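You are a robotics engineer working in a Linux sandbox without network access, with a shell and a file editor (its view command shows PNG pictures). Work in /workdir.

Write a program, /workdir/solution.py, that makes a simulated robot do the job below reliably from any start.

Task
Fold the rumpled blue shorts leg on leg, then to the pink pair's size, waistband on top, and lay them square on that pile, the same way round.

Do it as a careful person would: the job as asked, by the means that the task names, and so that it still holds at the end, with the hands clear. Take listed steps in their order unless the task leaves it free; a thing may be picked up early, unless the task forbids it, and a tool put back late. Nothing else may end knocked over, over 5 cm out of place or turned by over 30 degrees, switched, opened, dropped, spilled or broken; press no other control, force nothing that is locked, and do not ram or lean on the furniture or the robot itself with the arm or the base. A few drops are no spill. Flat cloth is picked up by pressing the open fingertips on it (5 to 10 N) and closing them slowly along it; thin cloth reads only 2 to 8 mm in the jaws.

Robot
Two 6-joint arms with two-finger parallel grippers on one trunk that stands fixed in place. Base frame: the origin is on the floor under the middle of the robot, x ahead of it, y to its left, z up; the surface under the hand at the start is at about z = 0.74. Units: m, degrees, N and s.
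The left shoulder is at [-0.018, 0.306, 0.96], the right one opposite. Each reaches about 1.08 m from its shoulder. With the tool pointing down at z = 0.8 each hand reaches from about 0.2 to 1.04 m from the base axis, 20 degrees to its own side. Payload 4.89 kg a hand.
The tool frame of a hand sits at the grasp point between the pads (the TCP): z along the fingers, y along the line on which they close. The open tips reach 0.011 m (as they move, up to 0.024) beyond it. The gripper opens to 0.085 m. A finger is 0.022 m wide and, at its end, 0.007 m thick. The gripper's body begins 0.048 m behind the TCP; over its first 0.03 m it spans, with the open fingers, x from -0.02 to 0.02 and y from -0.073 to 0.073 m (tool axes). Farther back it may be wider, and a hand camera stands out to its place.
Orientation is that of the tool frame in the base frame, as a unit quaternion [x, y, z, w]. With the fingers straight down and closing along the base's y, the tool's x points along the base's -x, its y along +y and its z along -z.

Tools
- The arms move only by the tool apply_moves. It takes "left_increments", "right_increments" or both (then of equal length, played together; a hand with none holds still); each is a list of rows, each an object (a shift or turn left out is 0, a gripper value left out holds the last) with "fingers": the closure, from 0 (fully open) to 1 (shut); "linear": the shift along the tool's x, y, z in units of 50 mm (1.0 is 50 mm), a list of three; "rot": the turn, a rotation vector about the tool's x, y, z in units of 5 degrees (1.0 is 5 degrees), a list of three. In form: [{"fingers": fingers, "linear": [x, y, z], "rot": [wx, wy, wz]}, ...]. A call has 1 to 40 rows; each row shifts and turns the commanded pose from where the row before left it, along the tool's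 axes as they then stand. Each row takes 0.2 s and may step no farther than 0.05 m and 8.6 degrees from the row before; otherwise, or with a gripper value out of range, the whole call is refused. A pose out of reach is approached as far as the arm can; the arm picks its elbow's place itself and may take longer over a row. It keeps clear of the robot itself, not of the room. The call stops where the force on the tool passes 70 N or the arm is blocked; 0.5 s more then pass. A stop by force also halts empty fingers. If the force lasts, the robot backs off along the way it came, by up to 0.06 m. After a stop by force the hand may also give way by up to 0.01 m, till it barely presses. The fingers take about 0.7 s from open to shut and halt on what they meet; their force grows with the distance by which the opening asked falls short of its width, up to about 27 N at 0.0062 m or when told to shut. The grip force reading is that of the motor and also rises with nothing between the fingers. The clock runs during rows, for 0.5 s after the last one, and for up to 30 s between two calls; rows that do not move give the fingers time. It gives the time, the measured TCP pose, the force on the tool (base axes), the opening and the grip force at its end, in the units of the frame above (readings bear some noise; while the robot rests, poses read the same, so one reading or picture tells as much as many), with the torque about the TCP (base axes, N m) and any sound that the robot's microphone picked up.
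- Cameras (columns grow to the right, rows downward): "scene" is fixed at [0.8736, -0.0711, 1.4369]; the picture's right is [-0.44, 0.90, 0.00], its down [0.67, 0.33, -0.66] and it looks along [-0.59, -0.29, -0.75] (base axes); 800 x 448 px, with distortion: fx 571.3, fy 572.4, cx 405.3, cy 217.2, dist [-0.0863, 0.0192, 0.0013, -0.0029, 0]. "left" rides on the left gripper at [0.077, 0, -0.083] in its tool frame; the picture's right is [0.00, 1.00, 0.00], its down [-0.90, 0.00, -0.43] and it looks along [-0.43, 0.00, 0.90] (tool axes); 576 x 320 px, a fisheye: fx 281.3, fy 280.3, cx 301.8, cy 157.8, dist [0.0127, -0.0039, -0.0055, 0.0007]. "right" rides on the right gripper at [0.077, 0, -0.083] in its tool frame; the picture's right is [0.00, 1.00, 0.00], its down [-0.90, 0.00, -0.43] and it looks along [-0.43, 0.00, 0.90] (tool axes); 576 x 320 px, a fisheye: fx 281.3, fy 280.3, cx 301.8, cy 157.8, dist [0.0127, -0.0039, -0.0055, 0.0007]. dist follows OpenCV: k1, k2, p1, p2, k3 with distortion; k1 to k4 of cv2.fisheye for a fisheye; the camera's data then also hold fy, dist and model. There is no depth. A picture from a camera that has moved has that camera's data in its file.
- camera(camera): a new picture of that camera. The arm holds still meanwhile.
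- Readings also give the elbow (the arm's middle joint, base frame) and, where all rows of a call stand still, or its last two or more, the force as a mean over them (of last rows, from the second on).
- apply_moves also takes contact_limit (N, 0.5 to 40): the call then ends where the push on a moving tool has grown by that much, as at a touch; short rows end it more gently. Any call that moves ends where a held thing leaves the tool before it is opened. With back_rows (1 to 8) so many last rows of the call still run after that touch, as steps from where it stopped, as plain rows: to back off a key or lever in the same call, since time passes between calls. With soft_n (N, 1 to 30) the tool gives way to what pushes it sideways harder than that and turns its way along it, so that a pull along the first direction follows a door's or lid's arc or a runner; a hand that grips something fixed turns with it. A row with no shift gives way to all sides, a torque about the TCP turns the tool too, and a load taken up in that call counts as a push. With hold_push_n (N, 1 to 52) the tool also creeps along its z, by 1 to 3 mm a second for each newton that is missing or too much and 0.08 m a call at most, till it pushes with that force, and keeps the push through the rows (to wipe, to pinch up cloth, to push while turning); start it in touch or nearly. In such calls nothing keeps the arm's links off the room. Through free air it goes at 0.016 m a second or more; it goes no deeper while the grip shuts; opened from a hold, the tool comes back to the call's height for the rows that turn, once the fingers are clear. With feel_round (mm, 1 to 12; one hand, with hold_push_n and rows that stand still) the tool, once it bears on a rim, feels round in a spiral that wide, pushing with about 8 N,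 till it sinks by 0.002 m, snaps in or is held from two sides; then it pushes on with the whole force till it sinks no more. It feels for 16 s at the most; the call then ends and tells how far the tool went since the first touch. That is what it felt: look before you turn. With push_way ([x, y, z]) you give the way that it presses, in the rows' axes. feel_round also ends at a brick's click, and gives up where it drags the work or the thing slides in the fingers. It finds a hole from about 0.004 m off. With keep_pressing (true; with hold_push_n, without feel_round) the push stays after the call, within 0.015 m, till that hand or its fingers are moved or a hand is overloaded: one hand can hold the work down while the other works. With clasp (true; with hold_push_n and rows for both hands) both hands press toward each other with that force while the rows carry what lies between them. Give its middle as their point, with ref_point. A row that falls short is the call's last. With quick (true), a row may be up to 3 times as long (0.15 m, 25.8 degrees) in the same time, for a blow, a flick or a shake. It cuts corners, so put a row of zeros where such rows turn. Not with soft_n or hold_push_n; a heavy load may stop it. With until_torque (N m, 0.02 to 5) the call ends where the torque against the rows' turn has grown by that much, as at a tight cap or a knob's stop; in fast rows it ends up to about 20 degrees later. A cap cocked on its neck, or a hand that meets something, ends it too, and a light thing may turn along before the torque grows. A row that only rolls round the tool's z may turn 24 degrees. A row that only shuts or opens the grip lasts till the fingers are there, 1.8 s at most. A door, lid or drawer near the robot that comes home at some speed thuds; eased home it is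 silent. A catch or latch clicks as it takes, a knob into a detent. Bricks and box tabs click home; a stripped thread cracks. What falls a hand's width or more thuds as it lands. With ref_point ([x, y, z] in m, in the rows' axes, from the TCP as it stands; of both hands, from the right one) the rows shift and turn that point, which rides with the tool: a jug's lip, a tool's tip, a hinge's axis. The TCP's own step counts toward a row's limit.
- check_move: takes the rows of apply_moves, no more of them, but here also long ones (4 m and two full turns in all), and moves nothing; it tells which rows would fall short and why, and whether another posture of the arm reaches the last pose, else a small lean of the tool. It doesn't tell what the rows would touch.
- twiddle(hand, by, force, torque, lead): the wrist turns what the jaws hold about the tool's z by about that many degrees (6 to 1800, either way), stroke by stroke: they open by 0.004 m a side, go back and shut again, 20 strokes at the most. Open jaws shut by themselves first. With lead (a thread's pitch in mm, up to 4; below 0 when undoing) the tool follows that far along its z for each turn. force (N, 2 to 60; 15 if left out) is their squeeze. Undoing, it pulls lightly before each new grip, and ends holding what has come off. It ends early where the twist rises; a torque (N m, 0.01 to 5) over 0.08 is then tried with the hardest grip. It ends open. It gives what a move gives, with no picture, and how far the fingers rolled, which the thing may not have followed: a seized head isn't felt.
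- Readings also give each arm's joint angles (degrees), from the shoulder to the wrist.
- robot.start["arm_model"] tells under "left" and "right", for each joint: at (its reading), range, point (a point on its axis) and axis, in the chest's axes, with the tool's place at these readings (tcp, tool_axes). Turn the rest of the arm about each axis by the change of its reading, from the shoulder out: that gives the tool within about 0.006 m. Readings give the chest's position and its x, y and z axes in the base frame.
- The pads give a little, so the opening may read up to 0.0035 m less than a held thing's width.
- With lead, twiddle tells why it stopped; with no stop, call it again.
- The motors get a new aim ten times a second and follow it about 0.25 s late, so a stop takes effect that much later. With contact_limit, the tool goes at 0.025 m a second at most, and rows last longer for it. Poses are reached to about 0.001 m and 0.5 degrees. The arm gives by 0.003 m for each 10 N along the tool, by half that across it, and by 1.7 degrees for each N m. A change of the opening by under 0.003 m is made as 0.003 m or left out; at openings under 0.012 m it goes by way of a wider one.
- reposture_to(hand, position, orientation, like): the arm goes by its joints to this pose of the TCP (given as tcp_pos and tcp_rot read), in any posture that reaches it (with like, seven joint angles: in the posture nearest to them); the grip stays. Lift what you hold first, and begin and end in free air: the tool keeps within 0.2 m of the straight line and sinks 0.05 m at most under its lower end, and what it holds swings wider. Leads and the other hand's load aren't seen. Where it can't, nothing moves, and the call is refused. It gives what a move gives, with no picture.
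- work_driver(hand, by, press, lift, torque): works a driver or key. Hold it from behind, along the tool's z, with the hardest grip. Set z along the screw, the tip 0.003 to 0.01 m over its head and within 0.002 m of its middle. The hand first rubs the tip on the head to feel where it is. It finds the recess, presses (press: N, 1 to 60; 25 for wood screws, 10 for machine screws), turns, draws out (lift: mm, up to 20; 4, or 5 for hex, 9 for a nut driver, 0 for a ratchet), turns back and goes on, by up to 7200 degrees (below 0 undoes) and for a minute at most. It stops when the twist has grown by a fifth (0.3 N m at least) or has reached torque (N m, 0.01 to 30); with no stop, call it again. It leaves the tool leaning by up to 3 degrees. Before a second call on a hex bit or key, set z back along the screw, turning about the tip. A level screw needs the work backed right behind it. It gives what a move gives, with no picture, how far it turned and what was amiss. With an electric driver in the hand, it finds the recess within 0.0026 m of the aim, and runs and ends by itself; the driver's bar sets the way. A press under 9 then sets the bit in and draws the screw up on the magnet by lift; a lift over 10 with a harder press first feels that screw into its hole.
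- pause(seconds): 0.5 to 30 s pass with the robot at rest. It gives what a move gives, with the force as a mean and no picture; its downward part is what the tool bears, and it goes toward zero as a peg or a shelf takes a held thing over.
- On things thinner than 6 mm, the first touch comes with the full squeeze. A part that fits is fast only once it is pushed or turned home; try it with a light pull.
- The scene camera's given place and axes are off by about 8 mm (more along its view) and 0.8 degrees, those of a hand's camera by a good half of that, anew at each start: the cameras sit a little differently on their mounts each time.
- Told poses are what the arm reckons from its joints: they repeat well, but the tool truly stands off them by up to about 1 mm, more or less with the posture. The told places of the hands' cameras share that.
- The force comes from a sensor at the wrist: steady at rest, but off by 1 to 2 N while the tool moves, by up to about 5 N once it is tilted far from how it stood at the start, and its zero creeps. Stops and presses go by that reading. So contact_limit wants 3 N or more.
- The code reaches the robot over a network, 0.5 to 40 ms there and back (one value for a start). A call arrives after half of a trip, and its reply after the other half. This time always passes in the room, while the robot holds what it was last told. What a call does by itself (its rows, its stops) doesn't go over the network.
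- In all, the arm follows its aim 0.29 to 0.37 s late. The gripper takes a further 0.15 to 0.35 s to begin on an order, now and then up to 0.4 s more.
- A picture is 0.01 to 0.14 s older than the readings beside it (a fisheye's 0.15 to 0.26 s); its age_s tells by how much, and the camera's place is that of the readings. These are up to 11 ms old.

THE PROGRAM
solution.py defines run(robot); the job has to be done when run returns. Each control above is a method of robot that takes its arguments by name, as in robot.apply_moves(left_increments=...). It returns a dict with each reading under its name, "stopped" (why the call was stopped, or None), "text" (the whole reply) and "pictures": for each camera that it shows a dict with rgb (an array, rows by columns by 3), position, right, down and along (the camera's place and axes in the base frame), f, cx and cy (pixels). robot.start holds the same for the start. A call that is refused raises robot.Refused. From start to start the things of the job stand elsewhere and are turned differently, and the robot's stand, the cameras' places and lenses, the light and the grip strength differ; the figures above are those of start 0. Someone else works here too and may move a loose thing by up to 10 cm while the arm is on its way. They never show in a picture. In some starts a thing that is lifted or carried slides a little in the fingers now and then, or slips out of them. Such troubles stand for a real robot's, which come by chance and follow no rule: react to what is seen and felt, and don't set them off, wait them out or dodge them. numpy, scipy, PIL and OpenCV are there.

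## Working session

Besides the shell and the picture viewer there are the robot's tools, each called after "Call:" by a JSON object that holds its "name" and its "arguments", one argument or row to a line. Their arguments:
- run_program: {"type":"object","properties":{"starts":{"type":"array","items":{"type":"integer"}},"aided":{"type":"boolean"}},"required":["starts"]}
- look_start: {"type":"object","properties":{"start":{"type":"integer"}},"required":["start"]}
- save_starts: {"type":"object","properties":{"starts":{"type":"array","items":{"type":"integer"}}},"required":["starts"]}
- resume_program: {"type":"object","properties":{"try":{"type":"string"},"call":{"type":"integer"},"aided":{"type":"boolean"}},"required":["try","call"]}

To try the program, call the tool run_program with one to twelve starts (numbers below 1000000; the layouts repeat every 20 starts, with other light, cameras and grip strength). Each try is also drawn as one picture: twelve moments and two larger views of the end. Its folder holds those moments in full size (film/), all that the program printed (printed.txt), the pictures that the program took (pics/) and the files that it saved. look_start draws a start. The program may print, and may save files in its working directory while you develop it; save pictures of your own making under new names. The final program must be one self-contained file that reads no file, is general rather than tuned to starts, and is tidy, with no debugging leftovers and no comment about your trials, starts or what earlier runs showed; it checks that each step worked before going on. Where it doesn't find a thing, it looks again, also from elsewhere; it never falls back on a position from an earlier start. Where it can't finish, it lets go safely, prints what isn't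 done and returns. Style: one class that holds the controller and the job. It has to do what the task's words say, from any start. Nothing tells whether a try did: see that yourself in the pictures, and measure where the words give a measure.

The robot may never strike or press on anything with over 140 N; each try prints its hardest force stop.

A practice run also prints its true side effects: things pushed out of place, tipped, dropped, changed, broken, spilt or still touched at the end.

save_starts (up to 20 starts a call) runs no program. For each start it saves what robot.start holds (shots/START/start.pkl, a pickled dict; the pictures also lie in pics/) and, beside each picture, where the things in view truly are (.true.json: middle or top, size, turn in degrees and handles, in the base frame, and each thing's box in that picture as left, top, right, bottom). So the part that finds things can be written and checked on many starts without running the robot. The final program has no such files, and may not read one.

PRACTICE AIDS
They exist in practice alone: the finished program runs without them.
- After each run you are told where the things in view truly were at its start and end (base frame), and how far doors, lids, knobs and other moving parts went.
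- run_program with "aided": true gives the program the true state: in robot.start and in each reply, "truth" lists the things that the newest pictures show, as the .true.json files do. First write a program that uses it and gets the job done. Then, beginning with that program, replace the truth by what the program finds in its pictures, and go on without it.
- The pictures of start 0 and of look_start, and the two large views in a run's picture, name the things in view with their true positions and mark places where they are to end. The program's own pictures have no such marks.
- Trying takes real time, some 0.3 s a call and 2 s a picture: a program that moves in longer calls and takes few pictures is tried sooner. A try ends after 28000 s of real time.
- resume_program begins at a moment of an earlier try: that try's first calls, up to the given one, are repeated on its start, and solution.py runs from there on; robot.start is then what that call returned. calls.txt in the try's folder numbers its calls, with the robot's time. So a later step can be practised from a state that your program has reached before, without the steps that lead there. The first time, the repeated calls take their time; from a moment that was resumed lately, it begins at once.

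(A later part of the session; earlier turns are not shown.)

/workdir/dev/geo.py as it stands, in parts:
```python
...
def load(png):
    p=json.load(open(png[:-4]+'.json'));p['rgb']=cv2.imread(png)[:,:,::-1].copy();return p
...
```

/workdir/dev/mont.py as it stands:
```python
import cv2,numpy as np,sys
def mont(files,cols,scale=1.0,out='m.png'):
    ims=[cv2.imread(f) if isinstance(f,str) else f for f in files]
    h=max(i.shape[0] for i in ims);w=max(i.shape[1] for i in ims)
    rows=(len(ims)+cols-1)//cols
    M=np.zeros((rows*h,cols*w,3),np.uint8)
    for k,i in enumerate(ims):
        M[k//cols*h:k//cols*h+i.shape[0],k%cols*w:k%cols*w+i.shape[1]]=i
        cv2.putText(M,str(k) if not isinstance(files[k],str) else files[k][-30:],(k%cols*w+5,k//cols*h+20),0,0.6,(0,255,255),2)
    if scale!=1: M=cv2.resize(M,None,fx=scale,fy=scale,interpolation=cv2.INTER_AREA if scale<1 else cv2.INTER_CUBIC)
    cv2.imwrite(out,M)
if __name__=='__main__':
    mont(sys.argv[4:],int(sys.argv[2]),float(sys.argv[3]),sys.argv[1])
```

View /workdir/dev/m1.png

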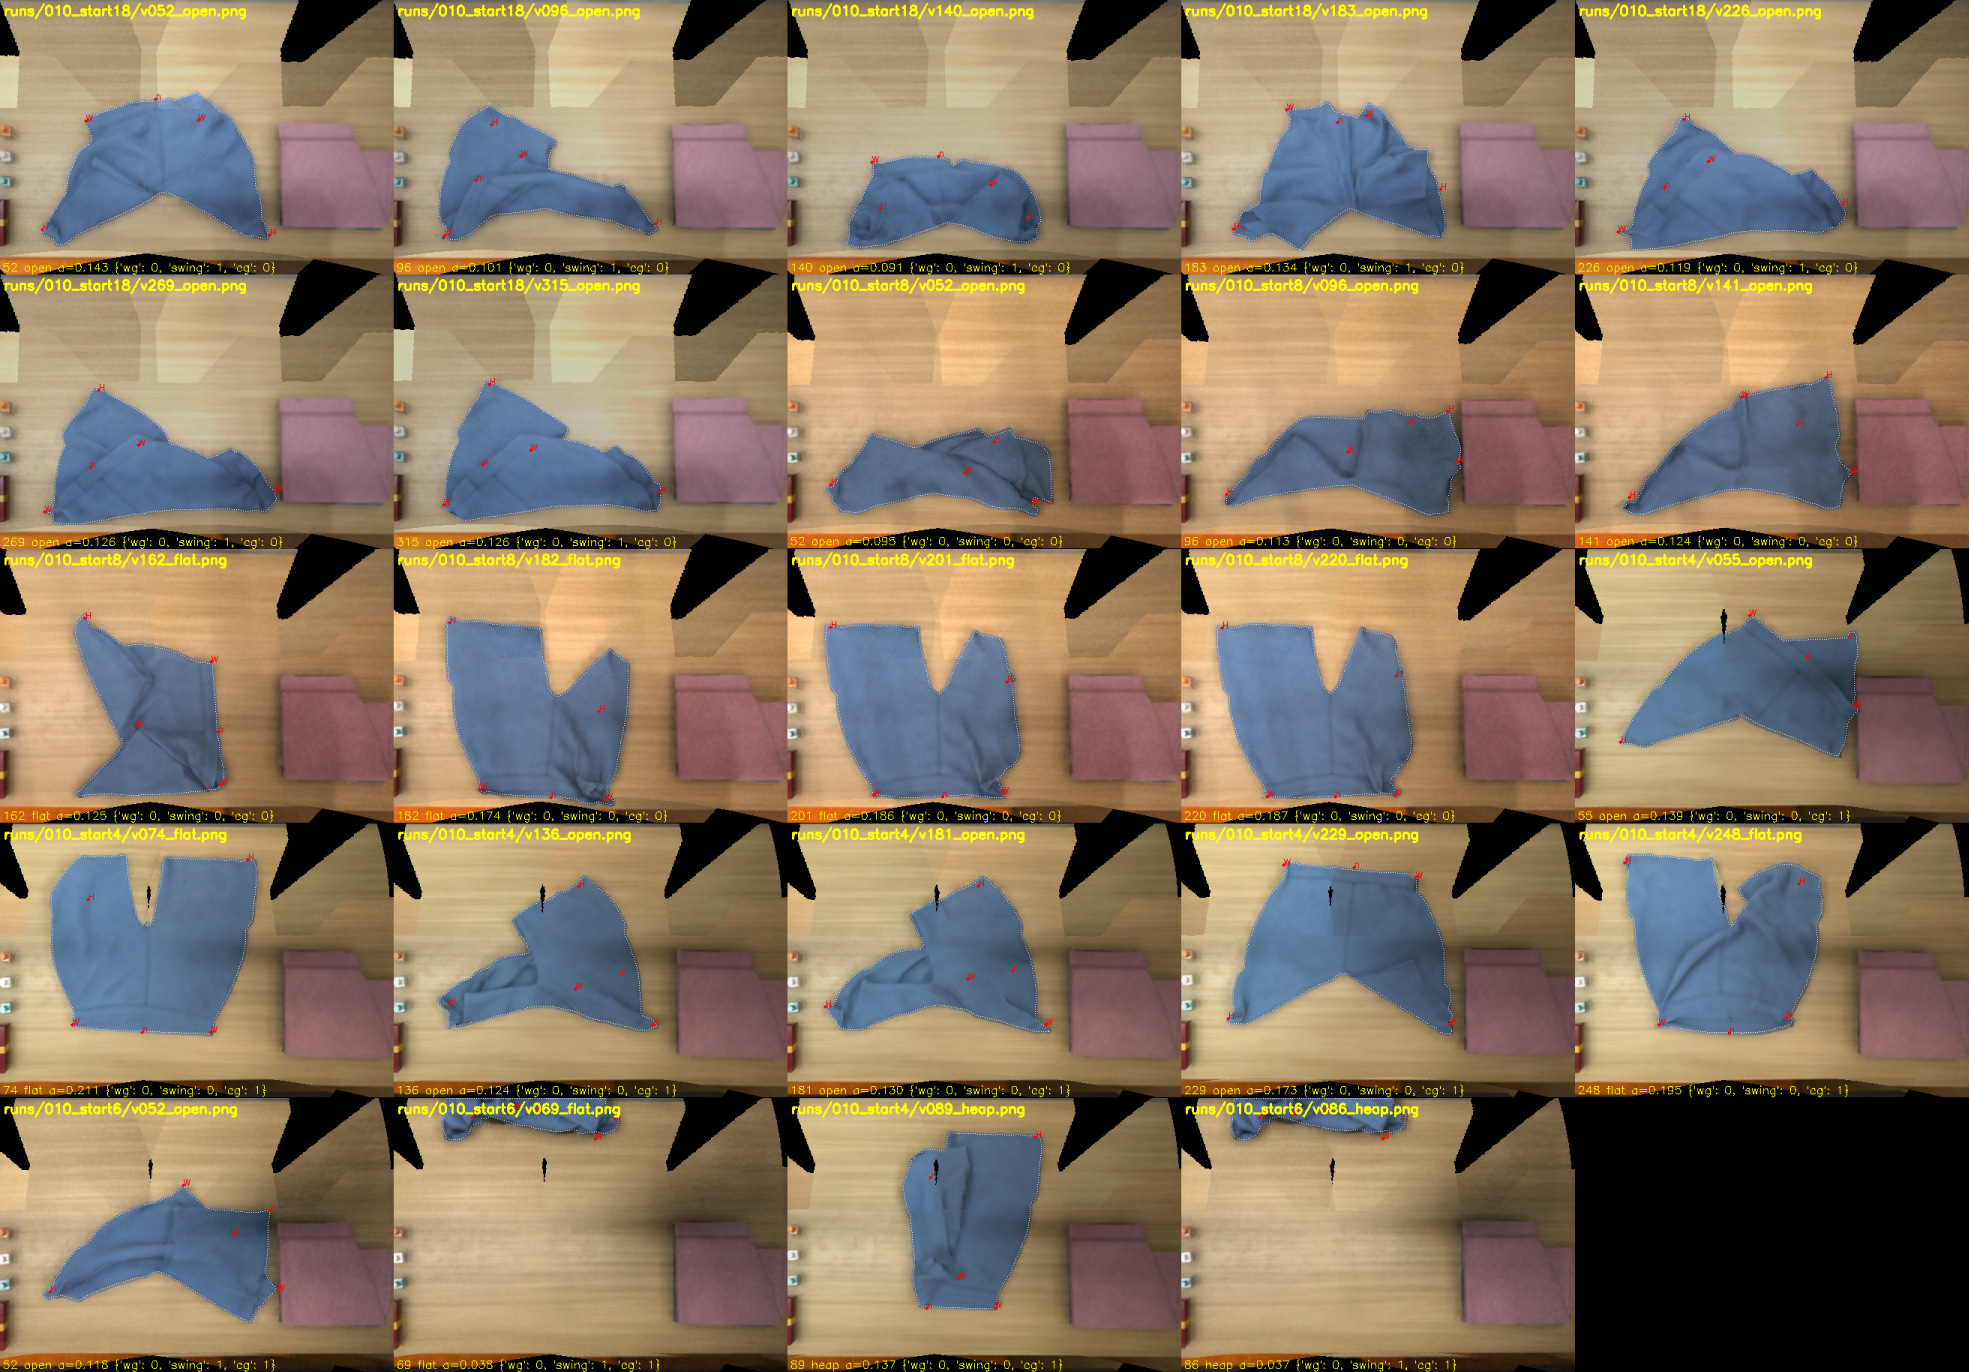

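View /workdir/dev/m2.png

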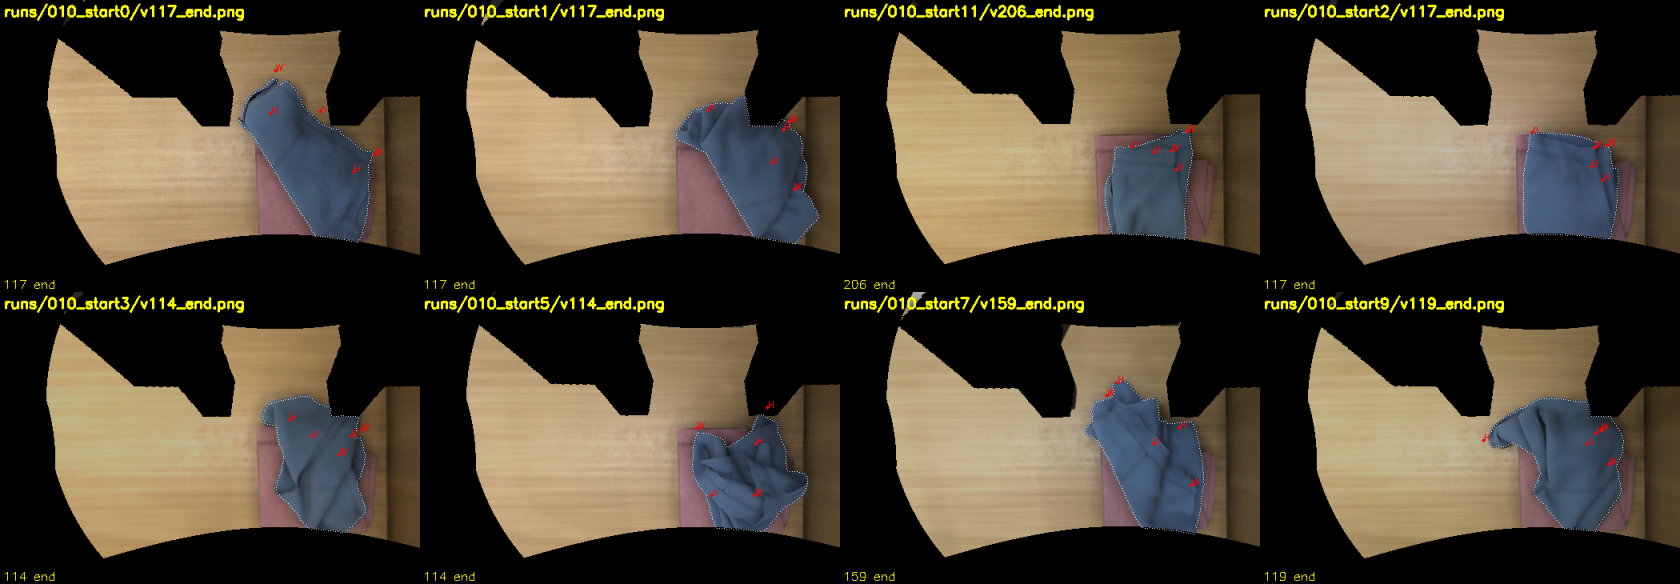

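```bash
cd /workdir && grep -v '^    T' runs/010_start6/log.txt | sed -n '52,100p' | cut -c1-330; for s in 4 1 11 18 8 0 2 3 5 7 9; do echo == $s; grep -E 'stopped|reach|short|heard|LOST' runs/010_start$s/log.txt | grep -v '^    T' | cut -c1-380 | head -8; done
```

```text
[52] camera camera=right
[53 t=99.1 r=639] left=9 right=9 quick=True | l [0.631, 0.036, 0.877] F[-0.5, 0.1, -0.5] w40.1 g0 | r [0.387, -0.184, 0.877] F[0.3, 0.1, 0.0] w40.5 g0
[54 t=100.8 r=644] left=4 right=4 | l [0.633, 0.037, 0.774] F[-0.1, -0.2, 0.0] w40.1 g0 | r [0.388, -0.183, 0.775] F[1.4, 4.7, 4.6] w41.6 g0
[55 t=103.1 r=662] left=5 right=5 hold_push_n=6.0 | l [0.634, 0.037, 0.765] F[-1.7, 1.0, 7.2] w40.9 g1 | r [0.386, -0.185, 0.771] F[-0.1, 0.7, 0.6] w40.5 g0
[56 t=104.9 r=673] right=5 hold_push_n=6.0 | r [0.386, -0.184, 0.766] F[0.0, -0.8, 3.9] w40.5 g0
[57 t=109.2 r=704] left=3 right=3 | l [0.634, 0.037, 0.767] F[-1.7, 1.4, 10.5] w9.7 g30 | r [0.387, -0.184, 0.768] F[-0.1, 0.7, 8.5] w6.1 g15
[58 t=110.5 r=713] left=1 right=1 | l [0.634, 0.037, 0.767] F[-1.9, 1.4, 10.9] w9.7 g30 | r [0.388, -0.184, 0.769] F[0.5, 1.5, 10.4] w3.6 g35
[59 t=114.4 r=747] left=16 right=16 | l [0.479, 0.302, 1.263] F[-0.5, -0.3, -1.6] w8.0 g25 | r [0.48, -0.032, 1.264] F[-0.7, 0.8, -1.7] w2.9 g35
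[60 t=115.5 r=752] left=2 right=2 | l [0.479, 0.302, 1.263] F[-0.3, -0.1, -1.7] w8.0 g25 | r [0.48, -0.032, 1.265] F[0.0, 0.8, -1.5] w2.9 g35
  # pull0 0.515 0.330311020100753
[61 t=116.4 r=756] left=1 right=1 | l [0.48, 0.303, 1.27] F[-0.6, -1.8, -1.8] w8.0 g25 | r [0.481, -0.036, 1.27] F[-0.2, 2.0, -1.1] w2.9 g34
[62 t=117.5 r=761] left=2 right=2 | l [0.48, 0.303, 1.27] F[-0.8, -1.5, -1.5] w8.0 g24 | r [0.481, -0.036, 1.27] F[-0.5, 2.1, -0.9] w2.9 g34
  # pull 1.895 0.340311020100753
[63] camera camera=left
[64 t=119.5 r=775] left=16 right=16 quick=True | l [0.861, 0.306, 1.237] F[-0.9, -0.9, 0.1] w8.0 g25 | r [0.861, -0.036, 1.234] F[-1.1, 1.9, 2.0] w2.9 g35 stopped in row 7 (left hand): the force on the tool passed its limit at 70 N (the readings are from after the stop); the commanded pose is now the mea
[65 t=121.2 r=792] left=1 right=1 | l [0.86, 0.307, 1.232] F[-12.2, 0.4, -5.7] w42.8 g0 | r [0.862, -0.036, 1.233] F[-0.8, 1.2, 1.3] w44.8 g0
[66 t=122.5 r=800] left=3 right=3 | l [0.852, 0.308, 1.331] F[0.9, -0.4, -0.8] w45.2 g0 | r [0.847, -0.044, 1.327] F[0.1, 1.7, 0.7] w44.8 g0
[67 t=124.7 r=801] left=7 right=7 quick=True | l [0.528, 0.298, 1.175] F[-1.5, -0.2, 0.6] w85.1 g0 | r [0.528, -0.031, 1.176] F[-0.8, 0.6, -1.1] w84.7 g0
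[68] camera camera=left
[69] camera camera=right
[70 t=126.2 r=805] right=3 quick=True | r [0.448, -0.266, 1.139] F[-0.1, 0.1, 0.0] w84.7 g0
[71 t=128.2 r=806] left=6 quick=True | l [0.85, 0.374, 0.897] F[-1.6, 1.0, 0.0] w40.1 g0 stopped in row 6 (left hand): the force on the tool passed its limit at 129 N (the readings are from after the stop); the commanded pose is now the me
[72 t=129.3 r=808] left=5 | l [0.848, 0.373, 0.874] F[-0.9, -0.8, -0.5] w40.1 g0 stopped in row 3 (left hand): the force on the tool passed its limit at 70 N (the readings are from after the stop); the commanded pose is now the mea
[73 t=131.0 r=815] left=5 hold_push_n=6.0 | l [0.848, 0.373, 0.865] F[-1.0, -0.3, 0.4] w40.1 g0
[74 t=132.7 r=823] left=5 hold_push_n=6.0 | l [0.848, 0.373, 0.856] F[-2.4, -0.4, 1.5] w40.1 g0
[75 t=134.4 r=835] left=5 hold_push_n=6.0 | l [0.848, 0.373, 0.849] F[-0.7, 0.2, 0.3] w40.1 g0
[76 t=136.2 r=847] left=5 hold_push_n=6.0 | l [0.848, 0.373, 0.839] F[-1.1, 0.1, 0.2] w40.1 g0
[77 t=138.1 r=860] left=3 | l [0.848, 0.373, 0.839] F[-1.0, 0.2, 0.2] w2.9 g0
[78 t=139.7 r=866] left=1 | l [0.848, 0.373, 0.839] F[-0.7, 0.3, 0.0] w0.0 g28
[79 t=144.6 r=874] left=21 | l [0.452, -0.067, 1.341] F[-0.5, -1.3, 0.3] w0.0 g28
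  # LOST
[80 t=146.9 r=877] left=8 quick=True | l [0.452, 0.584, 1.14] F[0.2, -0.7, 0.8] w0.0 g28
[81 t=150.0 r=880] right=12 | r [0.462, 0.134, 0.859] F[-0.3, 0.3, 0.5] w84.7 g0
[82 t=151.5 r=882] right=1 | r [0.462, 0.134, 0.859] F[-0.2, -0.2, 0.2] w44.8 g0
[83 t=152.8 r=883] right=3 | r [0.462, 0.134, 0.959] F[-0.3, 0.1, 0.2] w44.8 g0
[84 t=154.5 r=885] left=4 right=4 quick=True | l [0.527, 0.299, 1.176] F[-1.3, 0.1, -0.3] w85.1 g0 | r [0.527, -0.031, 1.175] F[-1.0, -0.3, -0.9] w84.7 g0
[85] camera camera=left
[86] camera camera=right
[87 t=156.1 r=888] right=3 quick=True | r [0.451, -0.266, 1.141] F[0.3, 0.2, -0.1] w84.7 g0
[88 t=158.1 r=890] left=6 quick=True | l [0.842, 0.37, 0.906] F[-0.7, -0.7, 1.3] w40.5 g0 stopped in row 6 (left hand): the force on the tool passed its limit at 70 N (the readings are from after the stop); the commanded pose is now the mea
[89 t=159.2 r=891] left=5 | l [0.847, 0.371, 0.886] F[-0.8, -0.2, 0.4] w40.5 g0 stopped in row 3 (left hand): the force on the tool passed its limit at 70 N (the readings are from after the stop); the commanded pose is now the mea
[90 t=160.9 r=892] left=5 hold_push_n=6.0 | l [0.846, 0.371, 0.877] F[-0.4, 0.4, 0.0] w40.5 g0
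[91 t=162.6 r=894] left=5 hold_push_n=6.0 | l [0.846, 0.371, 0.867] F[-2.1, -0.7, 0.2] w40.5 g0
[92 t=164.3 r=901] left=5 hold_push_n=6.0 | l [0.846, 0.371, 0.856] F[-0.4, 0.0, 0.2] w40.5 g0
[93 t=166.0 r=911] left=5 hold_push_n=6.0 | l [0.846, 0.371, 0.843] F[-1.0, -0.4, 0.6] w40.5 g0
[94 t=168.1 r=923] left=3 | l [0.846, 0.371, 0.843] F[-0.6, -0.6, 0.7] w2.9 g0
[95 t=169.7 r=933] left=1 | l [0.846, 0.371, 0.843] F[-1.0, -0.1, 0.8] w0.0 g29
[96 t=174.7 r=946] left=21 | l [0.451, -0.068, 1.339] F[0.2, -0.4, -0.2] w0.0 g28
  # LOST
== 4
[67 t=138.2 r=878] left=12 right=12 | l [0.877, 0.104, 1.239] F[-3.2, -0.1, -0.7] w3.6 g3 | r [0.873, -0.235, 1.242] F[1.1, 0.6, -3.4] w1.9 g22 stopped in row 12 (right hand): the force on the tool passed its limit at 79 N (the readings are from after the stop); the commanded pose is now the m
[82 t=169.2 r=1034] right=24 left=24 | l [0.364, -0.074, 0.914] F[0.0, 0.7, -0.3] w4.3 g22 | r [0.726, -0.146, 0.941] F[0.0, 0.2, 0.2] w0.0 g0 stopped in row 14 (right hand): the held thing left the tool; the commanded pose is now the measured one
  # LOST
[128 t=251.3 r=1469] left=2 right=2 contact_limit=4 | l [0.48, 0.223, 1.279] F[-0.4, -3.1, -0.1] w3.6 g22 | r [0.48, -0.356, 1.278] F[0.2, 3.5, -1.1] w5.6 g22 stopped in row 2 (left hand): the force on the tool changed by as much as was asked; the commanded pose now lies on the row's line, as far along as th
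[173 t=340.7 r=1911] left=2 right=2 contact_limit=4 | l [0.481, 0.223, 1.28] F[-0.2, -3.2, -0.1] w5.6 g15 | r [0.48, -0.354, 1.279] F[0.1, 3.5, -1.0] w6.7 g11 stopped in row 2 (left hand): the force on the tool changed by as much as was asked; the commanded pose now lies on the row's line, as far along as th
[188 t=366.9 r=1990] right=3 | r [0.346, -0.344, 0.765] F[1.2, 0.2, 0.6] w9.2 g15 stopped in row 3 (right hand): the force on the tool passed its limit at 70 N (the readings are from after the stop); the commanded pose is now the me
[189 t=367.4 r=1992] right=1 | r [0.346, -0.344, 0.765] F[0.2, 0.4, 1.6] w9.2 g15 stopped in row 1 (right hand): the force on the tool passed its limit at 70 N (the readings are from after the stop); the commanded pose is now the me
[190 t=368.1 r=1995] right=21 | r [0.345, -0.344, 0.765] F[0.3, 0.2, 1.3] w9.2 g15 stopped in row 1 (right hand): the force on the tool passed its limit at 70 N (the readings are from after the stop); the commanded pose is now the me
== 1
[91 t=186.3 r=1127] right=28 | r [0.839, -0.084, 0.814] F[-4.9, 0.3, -1.2] w3.2 g7 stopped in row 28 (right hand): the force on the tool passed its limit at 70 N (the readings are from after the stop); the commanded pose is now the m
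== 11
[45 t=86.9 r=548] left=3 right=3 contact_limit=4 | l [0.583, 0.112, 1.279] F[-0.2, -3.1, -1.3] w4.3 g43 | r [0.583, -0.444, 1.277] F[-0.6, 2.2, -0.8] w1.7 g43 stopped in row 3 (right hand): the force on the tool changed by as much as was asked; the commanded pose now lies on the row's line, as far along as t
[90 t=178.3 r=1113] left=2 right=2 contact_limit=4 | l [0.583, 0.125, 1.279] F[0.2, -4.1, -1.3] w6.0 g42 | r [0.583, -0.458, 1.28] F[-0.2, 2.7, -1.9] w2.9 g8 stopped in row 2 (right hand): the force on the tool changed by as much as was asked; the commanded pose now lies on the row's line, as far along as t
[171 t=349.8 r=1929] right=3 left=3 | l [0.417, -0.327, 0.856] F[1.9, -0.8, -0.4] w44.4 g0 | r [0.836, -0.383, 0.872] F[-2.3, -0.2, -1.1] w44.9 g0 left hand out of reach, approached as far as the arm can: row 3 (row 3: the arm would meet the other arm; short by 0.014 m and 0.0 degrees)
[172 t=351.3 r=1936] left=6 right=6 quick=True | l [0.425, -0.314, 0.869] F[-0.5, -0.6, 0.4] w85.2 g0 | r [0.81, -0.374, 0.923] F[0.0, 0.0, -0.4] w84.7 g0 left hand out of reach, approached as far as the arm can: row 1 (row 1: the arm would meet the other arm; short by 0.063 m and 2.0 degrees)
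== 18
[132 t=273.9 r=1583] left=2 right=2 contact_limit=4 | l [0.732, 0.302, 1.28] F[0.3, -1.6, -2.0] w4.1 g43 | r [0.731, -0.233, 1.276] F[-0.5, 2.2, -1.2] w4.8 g42 stopped in row 1 (left hand): the force on the tool changed by as much as was asked; the commanded pose now lies on the row's line, as far along as th
[175 t=367.7 r=2028] left=3 right=3 contact_limit=4 | l [0.733, 0.329, 1.278] F[0.3, -2.6, -1.8] w2.4 g6 | r [0.732, -0.262, 1.28] F[-0.4, 3.6, -1.1] w1.7 g43 stopped in row 3 (left hand): the force on the tool changed by as much as was asked; the commanded pose now lies on the row's line, as far along as th
[218 t=460.0 r=2412] left=2 right=2 contact_limit=4 | l [0.732, 0.333, 1.279] F[1.1, -2.6, -2.2] w4.8 g43 | r [0.732, -0.265, 1.28] F[-0.6, 3.4, -1.1] w2.0 g43 stopped in row 2 (right hand): the force on the tool changed by as much as was asked; the commanded pose now lies on the row's line, as far along as t
[261 t=542.5 r=2772] left=2 right=2 contact_limit=4 | l [0.732, 0.326, 1.279] F[0.6, -1.9, -1.9] w4.8 g42 | r [0.732, -0.259, 1.279] F[-0.3, 3.0, -0.8] w5.1 g28 stopped in row 2 (left hand): the force on the tool changed by as much as was asked; the commanded pose now lies on the row's line, as far along as th
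[307 t=634.4 r=3113] left=2 right=2 contact_limit=4 | l [0.733, 0.328, 1.278] F[1.0, -2.3, -1.1] w6.1 g18 | r [0.732, -0.26, 1.28] F[-1.0, 2.9, -0.5] w4.8 g42 stopped in row 2 (right hand): the force on the tool changed by as much as was asked; the commanded pose now lies on the row's line, as far along as t
[352 t=733.8 r=3466] left=3 right=3 contact_limit=4 | l [0.732, 0.353, 1.279] F[0.0, -2.9, -0.7] w2.7 g43 | r [0.732, -0.286, 1.28] F[-0.5, 3.5, -1.0] w5.1 g43 stopped in row 3 (left hand): the force on the tool changed by as much as was asked; the commanded pose now lies on the row's line, as far along as th
== 8
[44 t=78.4 r=544] left=2 right=2 contact_limit=4 | l [0.632, 0.33, 1.281] F[0.7, -3.8, -0.8] w4.0 g23 | r [0.633, -0.262, 1.279] F[-0.2, 3.7, -0.4] w2.0 g17 stopped in row 2 (right hand): the force on the tool changed by as much as was asked; the commanded pose now lies on the row's line, as far along as t
[88 t=172.8 r=1061] left=2 right=2 contact_limit=4 | l [0.632, 0.335, 1.28] F[1.4, -2.3, -0.8] w2.4 g22 | r [0.632, -0.267, 1.279] F[-0.9, 2.9, -1.4] w4.0 g22 stopped in row 2 (left hand): the force on the tool changed by as much as was asked; the commanded pose now lies on the row's line, as far along as th
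[133 t=265.9 r=1490] left=2 right=2 contact_limit=4 | l [0.633, 0.337, 1.28] F[0.7, -2.8, -1.7] w5.5 g22 | r [0.633, -0.268, 1.281] F[0.3, 3.4, -1.1] w2.0 g23 stopped in row 2 (left hand): the force on the tool changed by as much as was asked; the commanded pose now lies on the row's line, as far along as th
== 0
== 2
[46 t=78.6 r=518] left=2 right=2 contact_limit=4 | l [0.481, 0.215, 1.281] F[-0.1, -3.8, -1.1] w2.3 g24 | r [0.481, -0.346, 1.279] F[0.0, 3.7, -0.9] w4.3 g24 stopped in row 2 (right hand): the force on the tool changed by as much as was asked; the commanded pose now lies on the row's line, as far along as t
== 3
== 5
[43 t=77.3 r=506] left=2 right=2 contact_limit=4 | l [0.581, 0.09, 1.279] F[0.5, -2.7, -1.9] w4.3 g27 | r [0.582, -0.521, 1.279] F[0.4, 2.7, -1.3] w2.6 g4 stopped in row 2 (right hand): the force on the tool changed by as much as was asked; the commanded pose now lies on the row's line, as far along as t
== 7
== 9
```

```bash
cd /workdir && grep -v '^    T' runs/010_start2/log.txt | sed -n '55,130p' | cut -c1-230
```

```text
[55 t=94.8 r=615] left=7 right=7 quick=True | l [0.658, 0.04, 0.876] F[-0.6, -0.1, 0.7] w40.6 g0 | r [0.625, -0.291, 0.876] F[-0.5, 0.1, 0.9] w39.8 g0
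[56 t=96.2 r=618] left=4 right=4 | l [0.658, 0.041, 0.774] F[-0.2, -0.3, 0.6] w40.6 g0 | r [0.625, -0.291, 0.774] F[-0.5, 0.0, 0.8] w39.8 g0
[57 t=97.9 r=629] left=5 right=5 hold_push_n=6.0 | l [0.659, 0.041, 0.765] F[-1.1, -0.7, 6.2] w40.6 g1 | r [0.625, -0.291, 0.767] F[-0.1, 0.1, 1.5] w39.8 g0
[58 t=99.5 r=639] right=5 hold_push_n=6.0 | r [0.625, -0.292, 0.765] F[-0.4, 0.5, 5.3] w40.2 g1
[59 t=102.8 r=664] left=3 right=3 | l [0.659, 0.041, 0.769] F[-0.6, 0.5, 12.9] w4.7 g13 | r [0.625, -0.291, 0.767] F[-1.9, 0.1, 9.7] w10.5 g18
[60 t=103.8 r=672] left=1 right=1 | l [0.659, 0.04, 0.769] F[-2.1, 1.0, 13.3] w2.7 g24 | r [0.625, -0.291, 0.767] F[-1.6, 0.1, 9.3] w10.5 g18
[61 t=107.9 r=700] left=16 right=16 | l [0.48, 0.1, 1.263] F[0.1, -0.6, -1.0] w2.3 g24 | r [0.48, -0.231, 1.265] F[-0.1, 0.8, -1.0] w10.5 g18
[62 t=108.9 r=703] left=2 right=2 | l [0.48, 0.1, 1.263] F[0.1, -0.6, -1.0] w2.3 g24 | r [0.481, -0.231, 1.265] F[-0.2, 0.8, -0.6] w10.5 g18
  # pull0 0.6699999999999999 0.33336496516580744
[63 t=109.8 r=708] left=1 right=1 | l [0.482, 0.106, 1.27] F[-0.6, -1.7, -1.6] w2.3 g24 | r [0.482, -0.238, 1.27] F[-0.2, 1.6, -1.3] w10.5 g18
[64 t=110.8 r=712] left=2 right=2 | l [0.482, 0.106, 1.27] F[-0.5, -1.4, -1.6] w2.3 g24 | r [0.482, -0.237, 1.27] F[-0.6, 1.3, -1.4] w10.5 g18
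  # pull 1.685 0.34336496516580745
[65] camera camera=left
[66 t=114.6 r=740] left=16 right=16 quick=True | l [0.359, 0.109, 0.771] F[0.6, -1.4, 2.2] w2.3 g24 | r [0.36, -0.237, 0.771] F[0.3, 1.7, 0.5] w10.1 g16
[67 t=116.0 r=748] left=1 right=1 | l [0.36, 0.109, 0.771] F[-0.1, -0.3, 0.2] w45.2 g0 | r [0.361, -0.238, 0.771] F[-0.2, 0.7, 0.6] w44.9 g0
[68 t=117.3 r=756] left=3 right=3 | l [0.36, 0.108, 0.871] F[0.3, -0.5, -0.9] w45.2 g0 | r [0.361, -0.238, 0.87] F[-0.2, 0.4, 0.5] w44.9 g0
[69 t=119.2 r=761] left=6 right=6 quick=True | l [0.578, 0.098, 1.174] F[-0.2, -0.4, -0.6] w85.0 g0 | r [0.578, -0.23, 1.175] F[0.3, 0.3, 0.4] w84.6 g0
[70] camera camera=left
[71] camera camera=right
[72 t=122.0 r=766] left=6 right=6 quick=True | l [0.369, 0.134, 0.878] F[-0.5, -0.8, 0.4] w40.2 g0 | r [0.756, 0.137, 0.877] F[-0.3, 0.3, 0.4] w39.8 g0
[73 t=124.3 r=773] left=4 right=4 | l [0.37, 0.137, 0.774] F[0.0, -0.4, 0.8] w40.2 g0 | r [0.757, 0.136, 0.774] F[0.1, 0.5, 1.3] w39.8 g0
[74 t=125.9 r=784] left=5 right=5 hold_push_n=6.0 | l [0.37, 0.136, 0.769] F[-0.2, -0.6, 0.9] w40.2 g0 | r [0.758, 0.136, 0.77] F[-0.2, -0.1, 3.6] w40.2 g0
[75 t=127.5 r=794] left=5 right=5 hold_push_n=6.0 | l [0.37, 0.136, 0.765] F[-1.4, 0.4, 5.4] w40.6 g1 | r [0.758, 0.137, 0.769] F[-0.2, -0.5, 5.1] w40.2 g1
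[76 t=130.3 r=813] left=3 right=3 | l [0.37, 0.136, 0.767] F[0.3, -1.6, 10.1] w4.7 g6 | r [0.758, 0.137, 0.77] F[-0.4, 0.1, 7.7] w8.6 g17
[77 t=135.9 r=856] left=1 right=1 | l [0.37, 0.136, 0.767] F[0.2, -1.6, 10.7] w4.7 g6 | r [0.758, 0.137, 0.77] F[-0.2, -0.2, 7.7] w8.6 g17
  # slide 0
[78 t=141.3 r=897] right=24 left=24 | l [0.362, -0.221, 0.774] F[4.3, -1.1, 3.7] w3.5 g3 | r [0.778, -0.314, 0.778] F[-4.2, 1.1, 16.4] w5.1 g23
[79 t=144.3 r=916] right=1 left=1 | l [0.364, -0.223, 0.775] F[-0.4, -0.7, 0.0] w44.9 g0 | r [0.776, -0.315, 0.782] F[-0.6, 0.2, -0.3] w44.9 g0
[80 t=145.5 r=923] right=3 left=3 | l [0.362, -0.221, 0.871] F[-0.4, -0.6, 0.1] w44.9 g0 | r [0.777, -0.314, 0.87] F[-0.3, -0.2, 0.0] w44.9 g0
[81 t=147.4 r=926] left=6 right=6 quick=True | l [0.577, 0.098, 1.178] F[0.0, 0.1, -0.3] w84.6 g0 | r [0.578, -0.231, 1.176] F[-0.2, 0.8, 0.7] w84.6 g0
[82] camera camera=left
[83] camera camera=right
[84 t=149.0 r=929] left=4 quick=True | l [0.45, 0.383, 1.141] F[-0.1, -0.6, 0.2] w84.6 g0
[85 t=150.8 r=931] right=6 quick=True | r [0.364, -0.162, 0.879] F[-0.4, 0.0, 0.5] w49.9 g0
[86 t=152.3 r=935] right=4 | r [0.364, -0.159, 0.776] F[-0.1, -0.4, 0.2] w49.9 g0
[87 t=153.9 r=946] right=5 hold_push_n=6.0 | r [0.364, -0.159, 0.769] F[-0.4, -0.2, 1.3] w49.9 g0
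[88 t=155.6 r=955] right=5 hold_push_n=6.0 | r [0.365, -0.159, 0.767] F[-0.4, 0.0, 4.8] w49.9 g0
[89 t=158.6 r=978] right=4 | r [0.365, -0.159, 0.77] F[-0.2, 0.0, 10.8] w6.6 g10
[90 t=164.2 r=1020] right=1 | r [0.365, -0.159, 0.769] F[0.0, -0.2, 11.1] w6.6 g10
  # slide 0
[91 t=171.2 r=1066] right=28 | r [0.876, -0.158, 0.772] F[-1.6, -0.2, 5.9] w4.3 g24
[92 t=173.5 r=1079] right=1 | r [0.877, -0.159, 0.773] F[-0.1, 0.2, 0.2] w45.6 g0
[93 t=174.7 r=1084] right=3 | r [0.876, -0.159, 0.869] F[-0.2, 0.2, -0.6] w45.6 g0
[94 t=177.4 r=1086] left=6 right=6 quick=True | l [0.578, 0.1, 1.176] F[-0.2, -0.2, -0.9] w84.6 g0 | r [0.579, -0.231, 1.176] F[0.4, 0.6, 0.2] w85.0 g0
[95] camera camera=left
[96] camera camera=right
[97 t=179.7 r=1090] left=4 quick=True | l [0.45, 0.382, 1.139] F[0.2, -0.8, 0.2] w84.6 g0
[98 t=181.5 r=1091] right=6 quick=True | r [0.634, -0.214, 0.886] F[-0.7, 0.3, 0.5] w55.4 g0
[99 t=183.0 r=1094] right=4 | r [0.635, -0.214, 0.788] F[-0.7, 0.5, 0.5] w55.4 g0
[100 t=184.6 r=1102] right=5 hold_push_n=6.0 | r [0.635, -0.214, 0.78] F[-0.1, -0.2, 1.4] w55.4 g0
[101 t=186.2 r=1111] right=5 hold_push_n=6.0 | r [0.635, -0.214, 0.775] F[-0.6, 0.3, 1.8] w55.8 g0
[102 t=187.8 r=1120] right=5 hold_push_n=6.0 | r [0.635, -0.214, 0.772] F[0.0, 0.3, 3.0] w55.8 g0
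[103 t=189.4 r=1129] right=5 hold_push_n=6.0 | r [0.635, -0.214, 0.77] F[-0.4, -0.2, 5.0] w55.8 g1
[104 t=192.4 r=1152] right=5 | r [0.636, -0.214, 0.774] F[-0.5, 2.1, 14.3] w9.0 g16
[105 t=193.2 r=1156] right=1 | r [0.636, -0.214, 0.774] F[-0.4, 2.5, 13.5] w9.0 g17
[106] camera camera=right
[107 t=199.1 r=1189] right=26 | r [0.647, -0.549, 1.084] F[-0.4, 1.0, -2.4] w6.6 g12
[108 t=200.4 r=1195] seconds=0.8 | l [0.451, 0.382, 1.138] F[-0.3, -0.7, 0.5] w84.6 g0 | r [0.648, -0.549, 1.084] F[0.0, 1.2, -2.3] w6.6 g12
[109 t=202.4 r=1204] left=7 quick=True | l [0.45, -0.166, 0.99] F[3.3, 1.2, 2.4] w84.6 g0
[110] camera camera=left
[111 t=204.5 r=1215] left=7 quick=True | l [0.451, 0.384, 1.136] F[-0.3, -0.8, 1.0] w84.6 g0
[112 t=208.9 r=1250] right=19 | r [0.348, -0.548, 0.814] F[5.4, -0.5, 8.9] w8.6 g16
[113] camera camera=right
[114 t=211.6 r=1272] right=1 | r [0.349, -0.548, 0.815] F[-1.2, 0.6, 1.0] w54.2 g0
[115 t=212.8 r=1281] right=3 | r [0.348, -0.548, 0.91] F[0.3, 0.0, -0.6] w55.0 g0
[116 t=214.9 r=1282] right=6 quick=True | r [0.595, -0.466, 1.055] F[0.4, 0.6, 0.4] w85.0 g0
[117] camera camera=right
```

```bash
cd /workdir && ls runs/010_start2/ runs/010_start2/film runs/010_start2/pics | head -80
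```

```text
runs/010_start2/:
calls.txt
film
film.png
log.txt
pics
printed.txt
solution.py
v009_heap.png
v022_tail.png
v037_tail.png
v054_open.png
v071_flat.png
v083_leg.png
v096_folded.png
v117_end.png

runs/010_start2/film:
00_0s.png
01_18s.png
02_30s.png
03_46s.png
04_65s.png
05_76s.png
06_95s.png
07_109s.png
08_136s.png
09_164s.png
10_183s.png
11_215s.png

runs/010_start2/pics:
000_left.json
000_left.png
000_right.json
000_right.png
000_scene.json
000_scene.png
002_left.json
002_left.png
003_right.json
003_right.png
005_left.json
005_left.png
006_right.json
006_right.png
009_left.json
009_left.png
010_right.json
010_right.png
023_right.json
023_right.png
027_left.json
027_left.png
043_left.json
043_left.png
047_right.json
047_right.png
068_left.json
068_left.png
069_right.json
069_right.png
083_left.json
083_left.png
089_left.json
089_left.png
090_right.json
090_right.png
104_left.json
104_left.png
105_right.json
105_right.png
120_left.json
120_left.png
121_right.json
121_right.png
133_right.json
133_right.png
137_left.json
137_left.png
```

View /workdir/runs/010_start2/film.png

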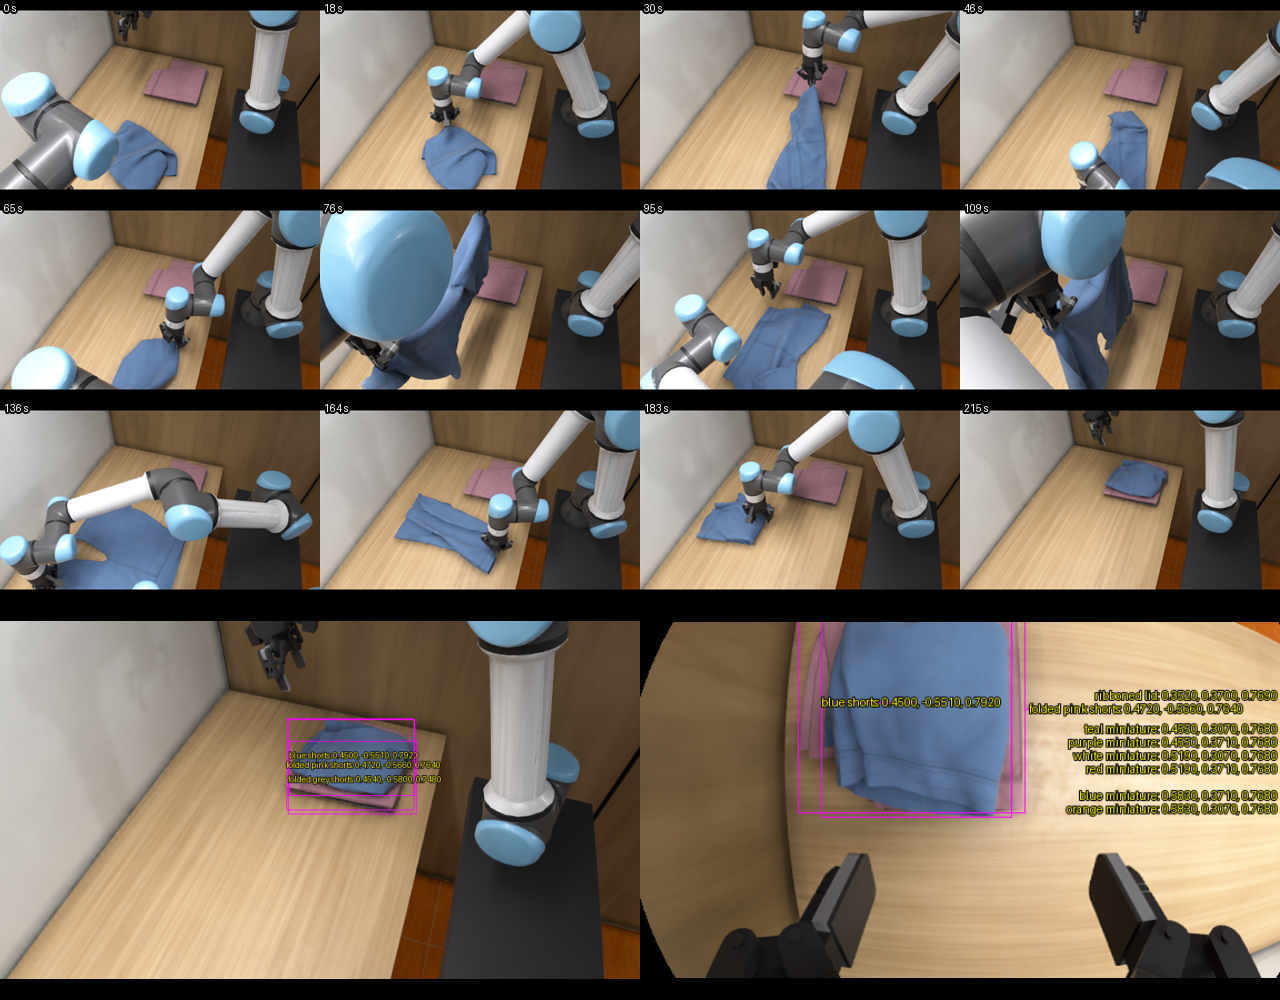

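```bash
cd /workdir && cat dev/geo.py && cat runs/010_start2/pics/105_right.json && head -20 runs/010_start2/calls.txt | cut -c1-200 && python3 - <<'E'
import cv2,glob,sys
sys.path.insert(0,'dev')
from mont import mont
ims=[]
for s in (2,3,7,0):
    r=sorted(glob.glob(f'runs/010_start{s}/pics/*_right.png'))
    print(s,[x[-13:-10] for x in r])
    im=cv2.imread(r[-5])[::-1,::-1]
    ims.append(cv2.resize(im[:, 150:400],None,fx=2.4,fy=2.4,interpolation=cv2.INTER_CUBIC))
mont(ims,4,.8,'dev/m1.png')
E
```

```text
import numpy as np,cv2,json,pickle
def project(pic,P):
    d=np.asarray(P,float)-np.asarray(pic['position'])
    x=d@np.asarray(pic['right']);y=d@np.asarray(pic['down']);z=d@np.asarray(pic['along'])
    k=np.asarray(pic.get('dist',[0]*5))
    if pic.get('model')=='fisheye':
        r=np.hypot(x,y)+1e-12;t=np.arctan2(r,z);t2=t*t
        td=t*(1+t2*(k[0]+t2*(k[1]+t2*(k[2]+t2*k[3]))))
        a,b=x/r*td,y/r*td;ok=t<1.05
    else:
        ok=z>0.05;z=np.where(ok,z,1);a0,b0=x/z,y/z;r2=a0*a0+b0*b0
        g=1+r2*(k[0]+r2*(k[1]+r2*k[4]))
        a=a0*g+2*k[2]*a0*b0+k[3]*(r2+2*a0*a0);b=b0*g+k[2]*(r2+2*b0*b0)+2*k[3]*a0*b0
        ok&=r2<1.2
    u=pic['f']*a+pic['cx'];v=pic.get('fy',pic['f'])*b+pic['cy']
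    h,w=pic['rgb'].shape[:2]
    return u,v,ok&(u>=0)&(u<=w-1)&(v>=0)&(v<=h-1)
def ortho(pic,x0,x1,y0,y1,z,res=0.001):
    # up = +x, left = +y
    xs=np.arange(x1,x0,-res);ys=np.arange(y1,y0,-res)
    X,Y=np.meshgrid(xs,ys,indexing='ij')
    u,v,ok=project(pic,np.stack([X,Y,np.full_like(X,z)],-1))
    im=cv2.remap(pic['rgb'],u.astype(np.float32),v.astype(np.float32),cv2.INTER_CUBIC)
    im[~ok]=0
    return im
def grid(im,x0,x1,y0,y1,res=0.001,step=0.1):
    im=im.copy()
    for x in np.arange(np.ceil(x0/step)*step,x1,step):
        r=int(round((x1-x)/res));im[min(r,im.shape[0]-1),::4]=255;cv2.putText(im,f'{x:.2f}',(2,r-2),0,0.4,(255,255,0),1)
    for y in np.arange(np.ceil(y0/step)*step,y1,step):
        c=int(round((y1-y)/res));im[::4,min(c,im.shape[1]-1)]=255;cv2.putText(im,f'{y:.2f}',(c+2,12),0,0.4,(255,255,0),1)
    return im
def load(png):
    p=json.load(open(png[:-4]+'.json'));p['rgb']=cv2.imread(png)[:,:,::-1].copy();return p
def save(f,im): cv2.imwrite(f,np.ascontiguousarray(im[:,:,::-1]))
{"position": [0.5345, -0.2321, 1.2789], "right": [0.0058, 1.0, 0.0018], "down": [0.9951, -0.0059, 0.0991], "along": [0.0991, 0.0012, -0.9951], "f": 281.3, "cx": 301.8, "cy": 157.8, "fy": 280.3, "dist": [0.0127, -0.0039, -0.0055, 0.0007], "model": "fisheye", "age_s": 0.249}1 1.7 s apply_moves
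2 1.8 s camera
3 1.8 s camera
4 4.1 s apply_moves
5 4.1 s camera
6 4.2 s camera
7 6.4 s apply_moves
8 6.5 s camera
9 6.5 s camera
10 8.9 s apply_moves
11 10.9 s apply_moves
12 12.3 s apply_moves
13 13.9 s apply_moves
14 15.5 s apply_moves
15 17.9 s apply_moves
16 18.8 s apply_moves
17 23.6 s apply_moves
18 24.9 s pause
19 24.9 s camera
20 29.8 s apply_moves
2 ['000', '003', '006', '010', '023', '047', '069', '090', '105', '121', '133', '141', '145']
3 ['000', '003', '006', '010', '021', '046', '067', '088', '103', '119', '128', '136', '141']
7 ['000', '003', '006', '010', '023', '048', '070', '083', '107', '126', '145', '158', '171', '182', '190', '194']
0 ['000', '003', '006', '010', '022', '046', '068', '090', '105', '120', '132', '140', '145']
```

View /workdir/dev/m1.png

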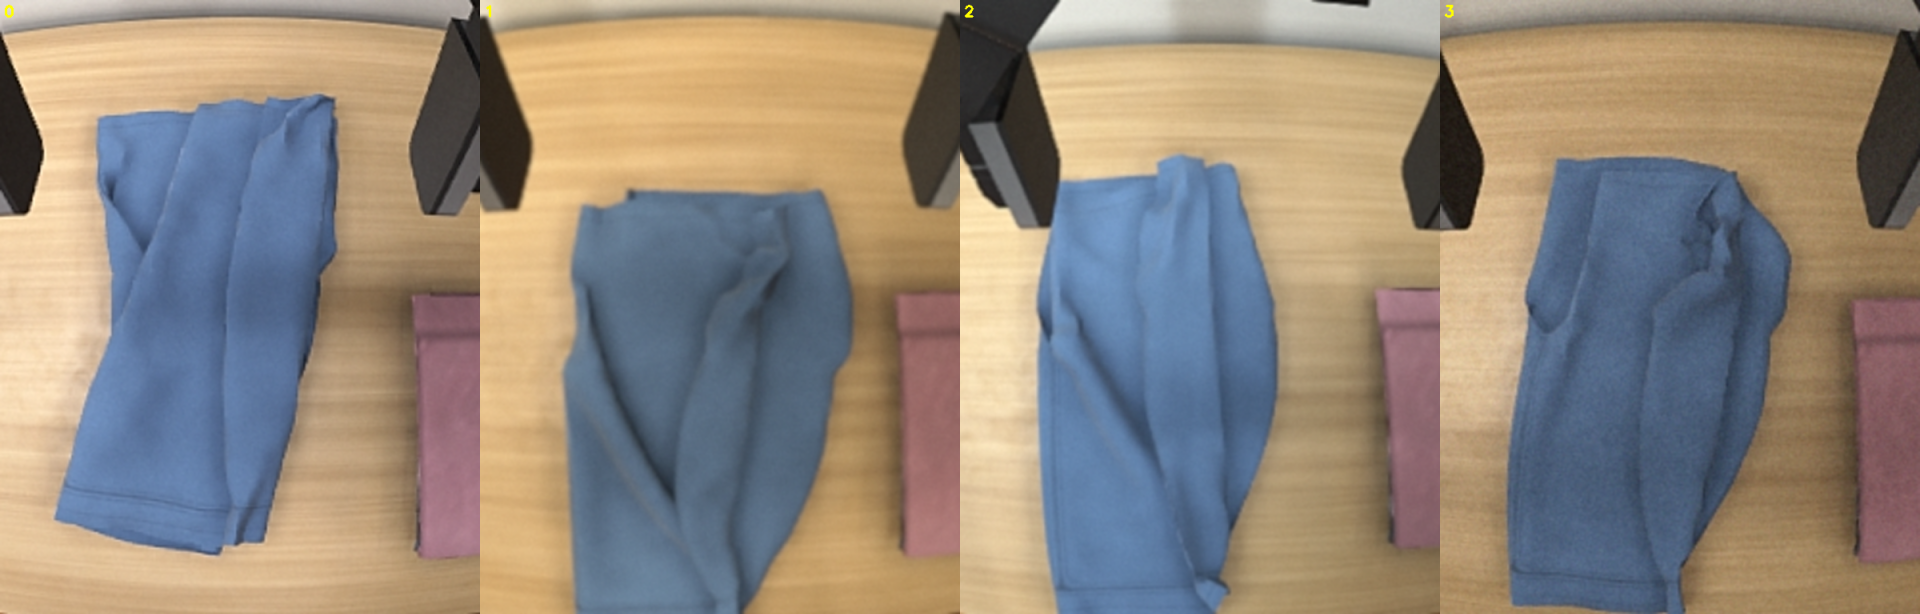

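```bash
cd /workdir && python3 - <<'E'
import cv2,glob,sys,pickle
sys.path.insert(0,'dev')
from mont import mont
ims=[]
for s in (2,0,11):
    l=sorted(glob.glob(f'runs/010_start{s}/pics/*_left.png'))
    r=sorted(glob.glob(f'runs/010_start{s}/pics/*_right.png'))
    ims+= [cv2.imread(f)[::-1,::-1] for f in (r[-3],l[-1],r[-2])]
mont(ims,3,1,'dev/m1.png')
st=pickle.load(open('shots/0/start.pkl','rb'))
print(st['arm_model']['right'])
E
cat shots/2/pics/000_scene.true.json | python3 -c "
import json,sys
for o in json.load(sys.stdin):
    if 'shorts' in o['name']: print(o)"
```

```text
{'at': [-29.04, -12.35, 0.0, 122.47, 110.01, 89.93, -29.17], 'range': [[-170.0, 170.0], [-95.0, 112.0], [0.0, 0.0], [2.0, 164.0], [-66.0, 273.0], [-170.0, 170.0], [-175.0, 175.0]], 'point': [[0.06, -0.42, 0.0], [0.127, -0.2994, 0.0], [0.127, -0.2994, 0.0], [-0.0161, -0.3698, 0.4152], [0.3057, -0.5484, 0.2803], [0.3674, -0.4374, 0.2803], [0.4547, -0.4858, 0.1801]], 'axis': [[0.0, 0.0, 1.0], [0.4854, 0.8743, 0.0], [0.0, 0.0, 0.0], [0.4854, 0.8743, 0.0], [-0.4854, -0.8743, 0.0], [-0.8743, 0.4854, 0.0019], [-0.0011, 0.0019, -1.0]], 'slides': [False, False, False, False, False, False, False], 'tcp': [0.4545, -0.4855, 0.0381], 'tool_axes': [[-1.0, -0.0023, 0.0011], [-0.0023, 1.0, 0.0019], [-0.0011, 0.0019, -1.0]]}Traceback (most recent call last):
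  File "<string>", line 4, in <module>
    if 'shorts' in o['name']: print(o)
                   ~^^^^^^^^
TypeError: string indices must be integers, not 'str'
```

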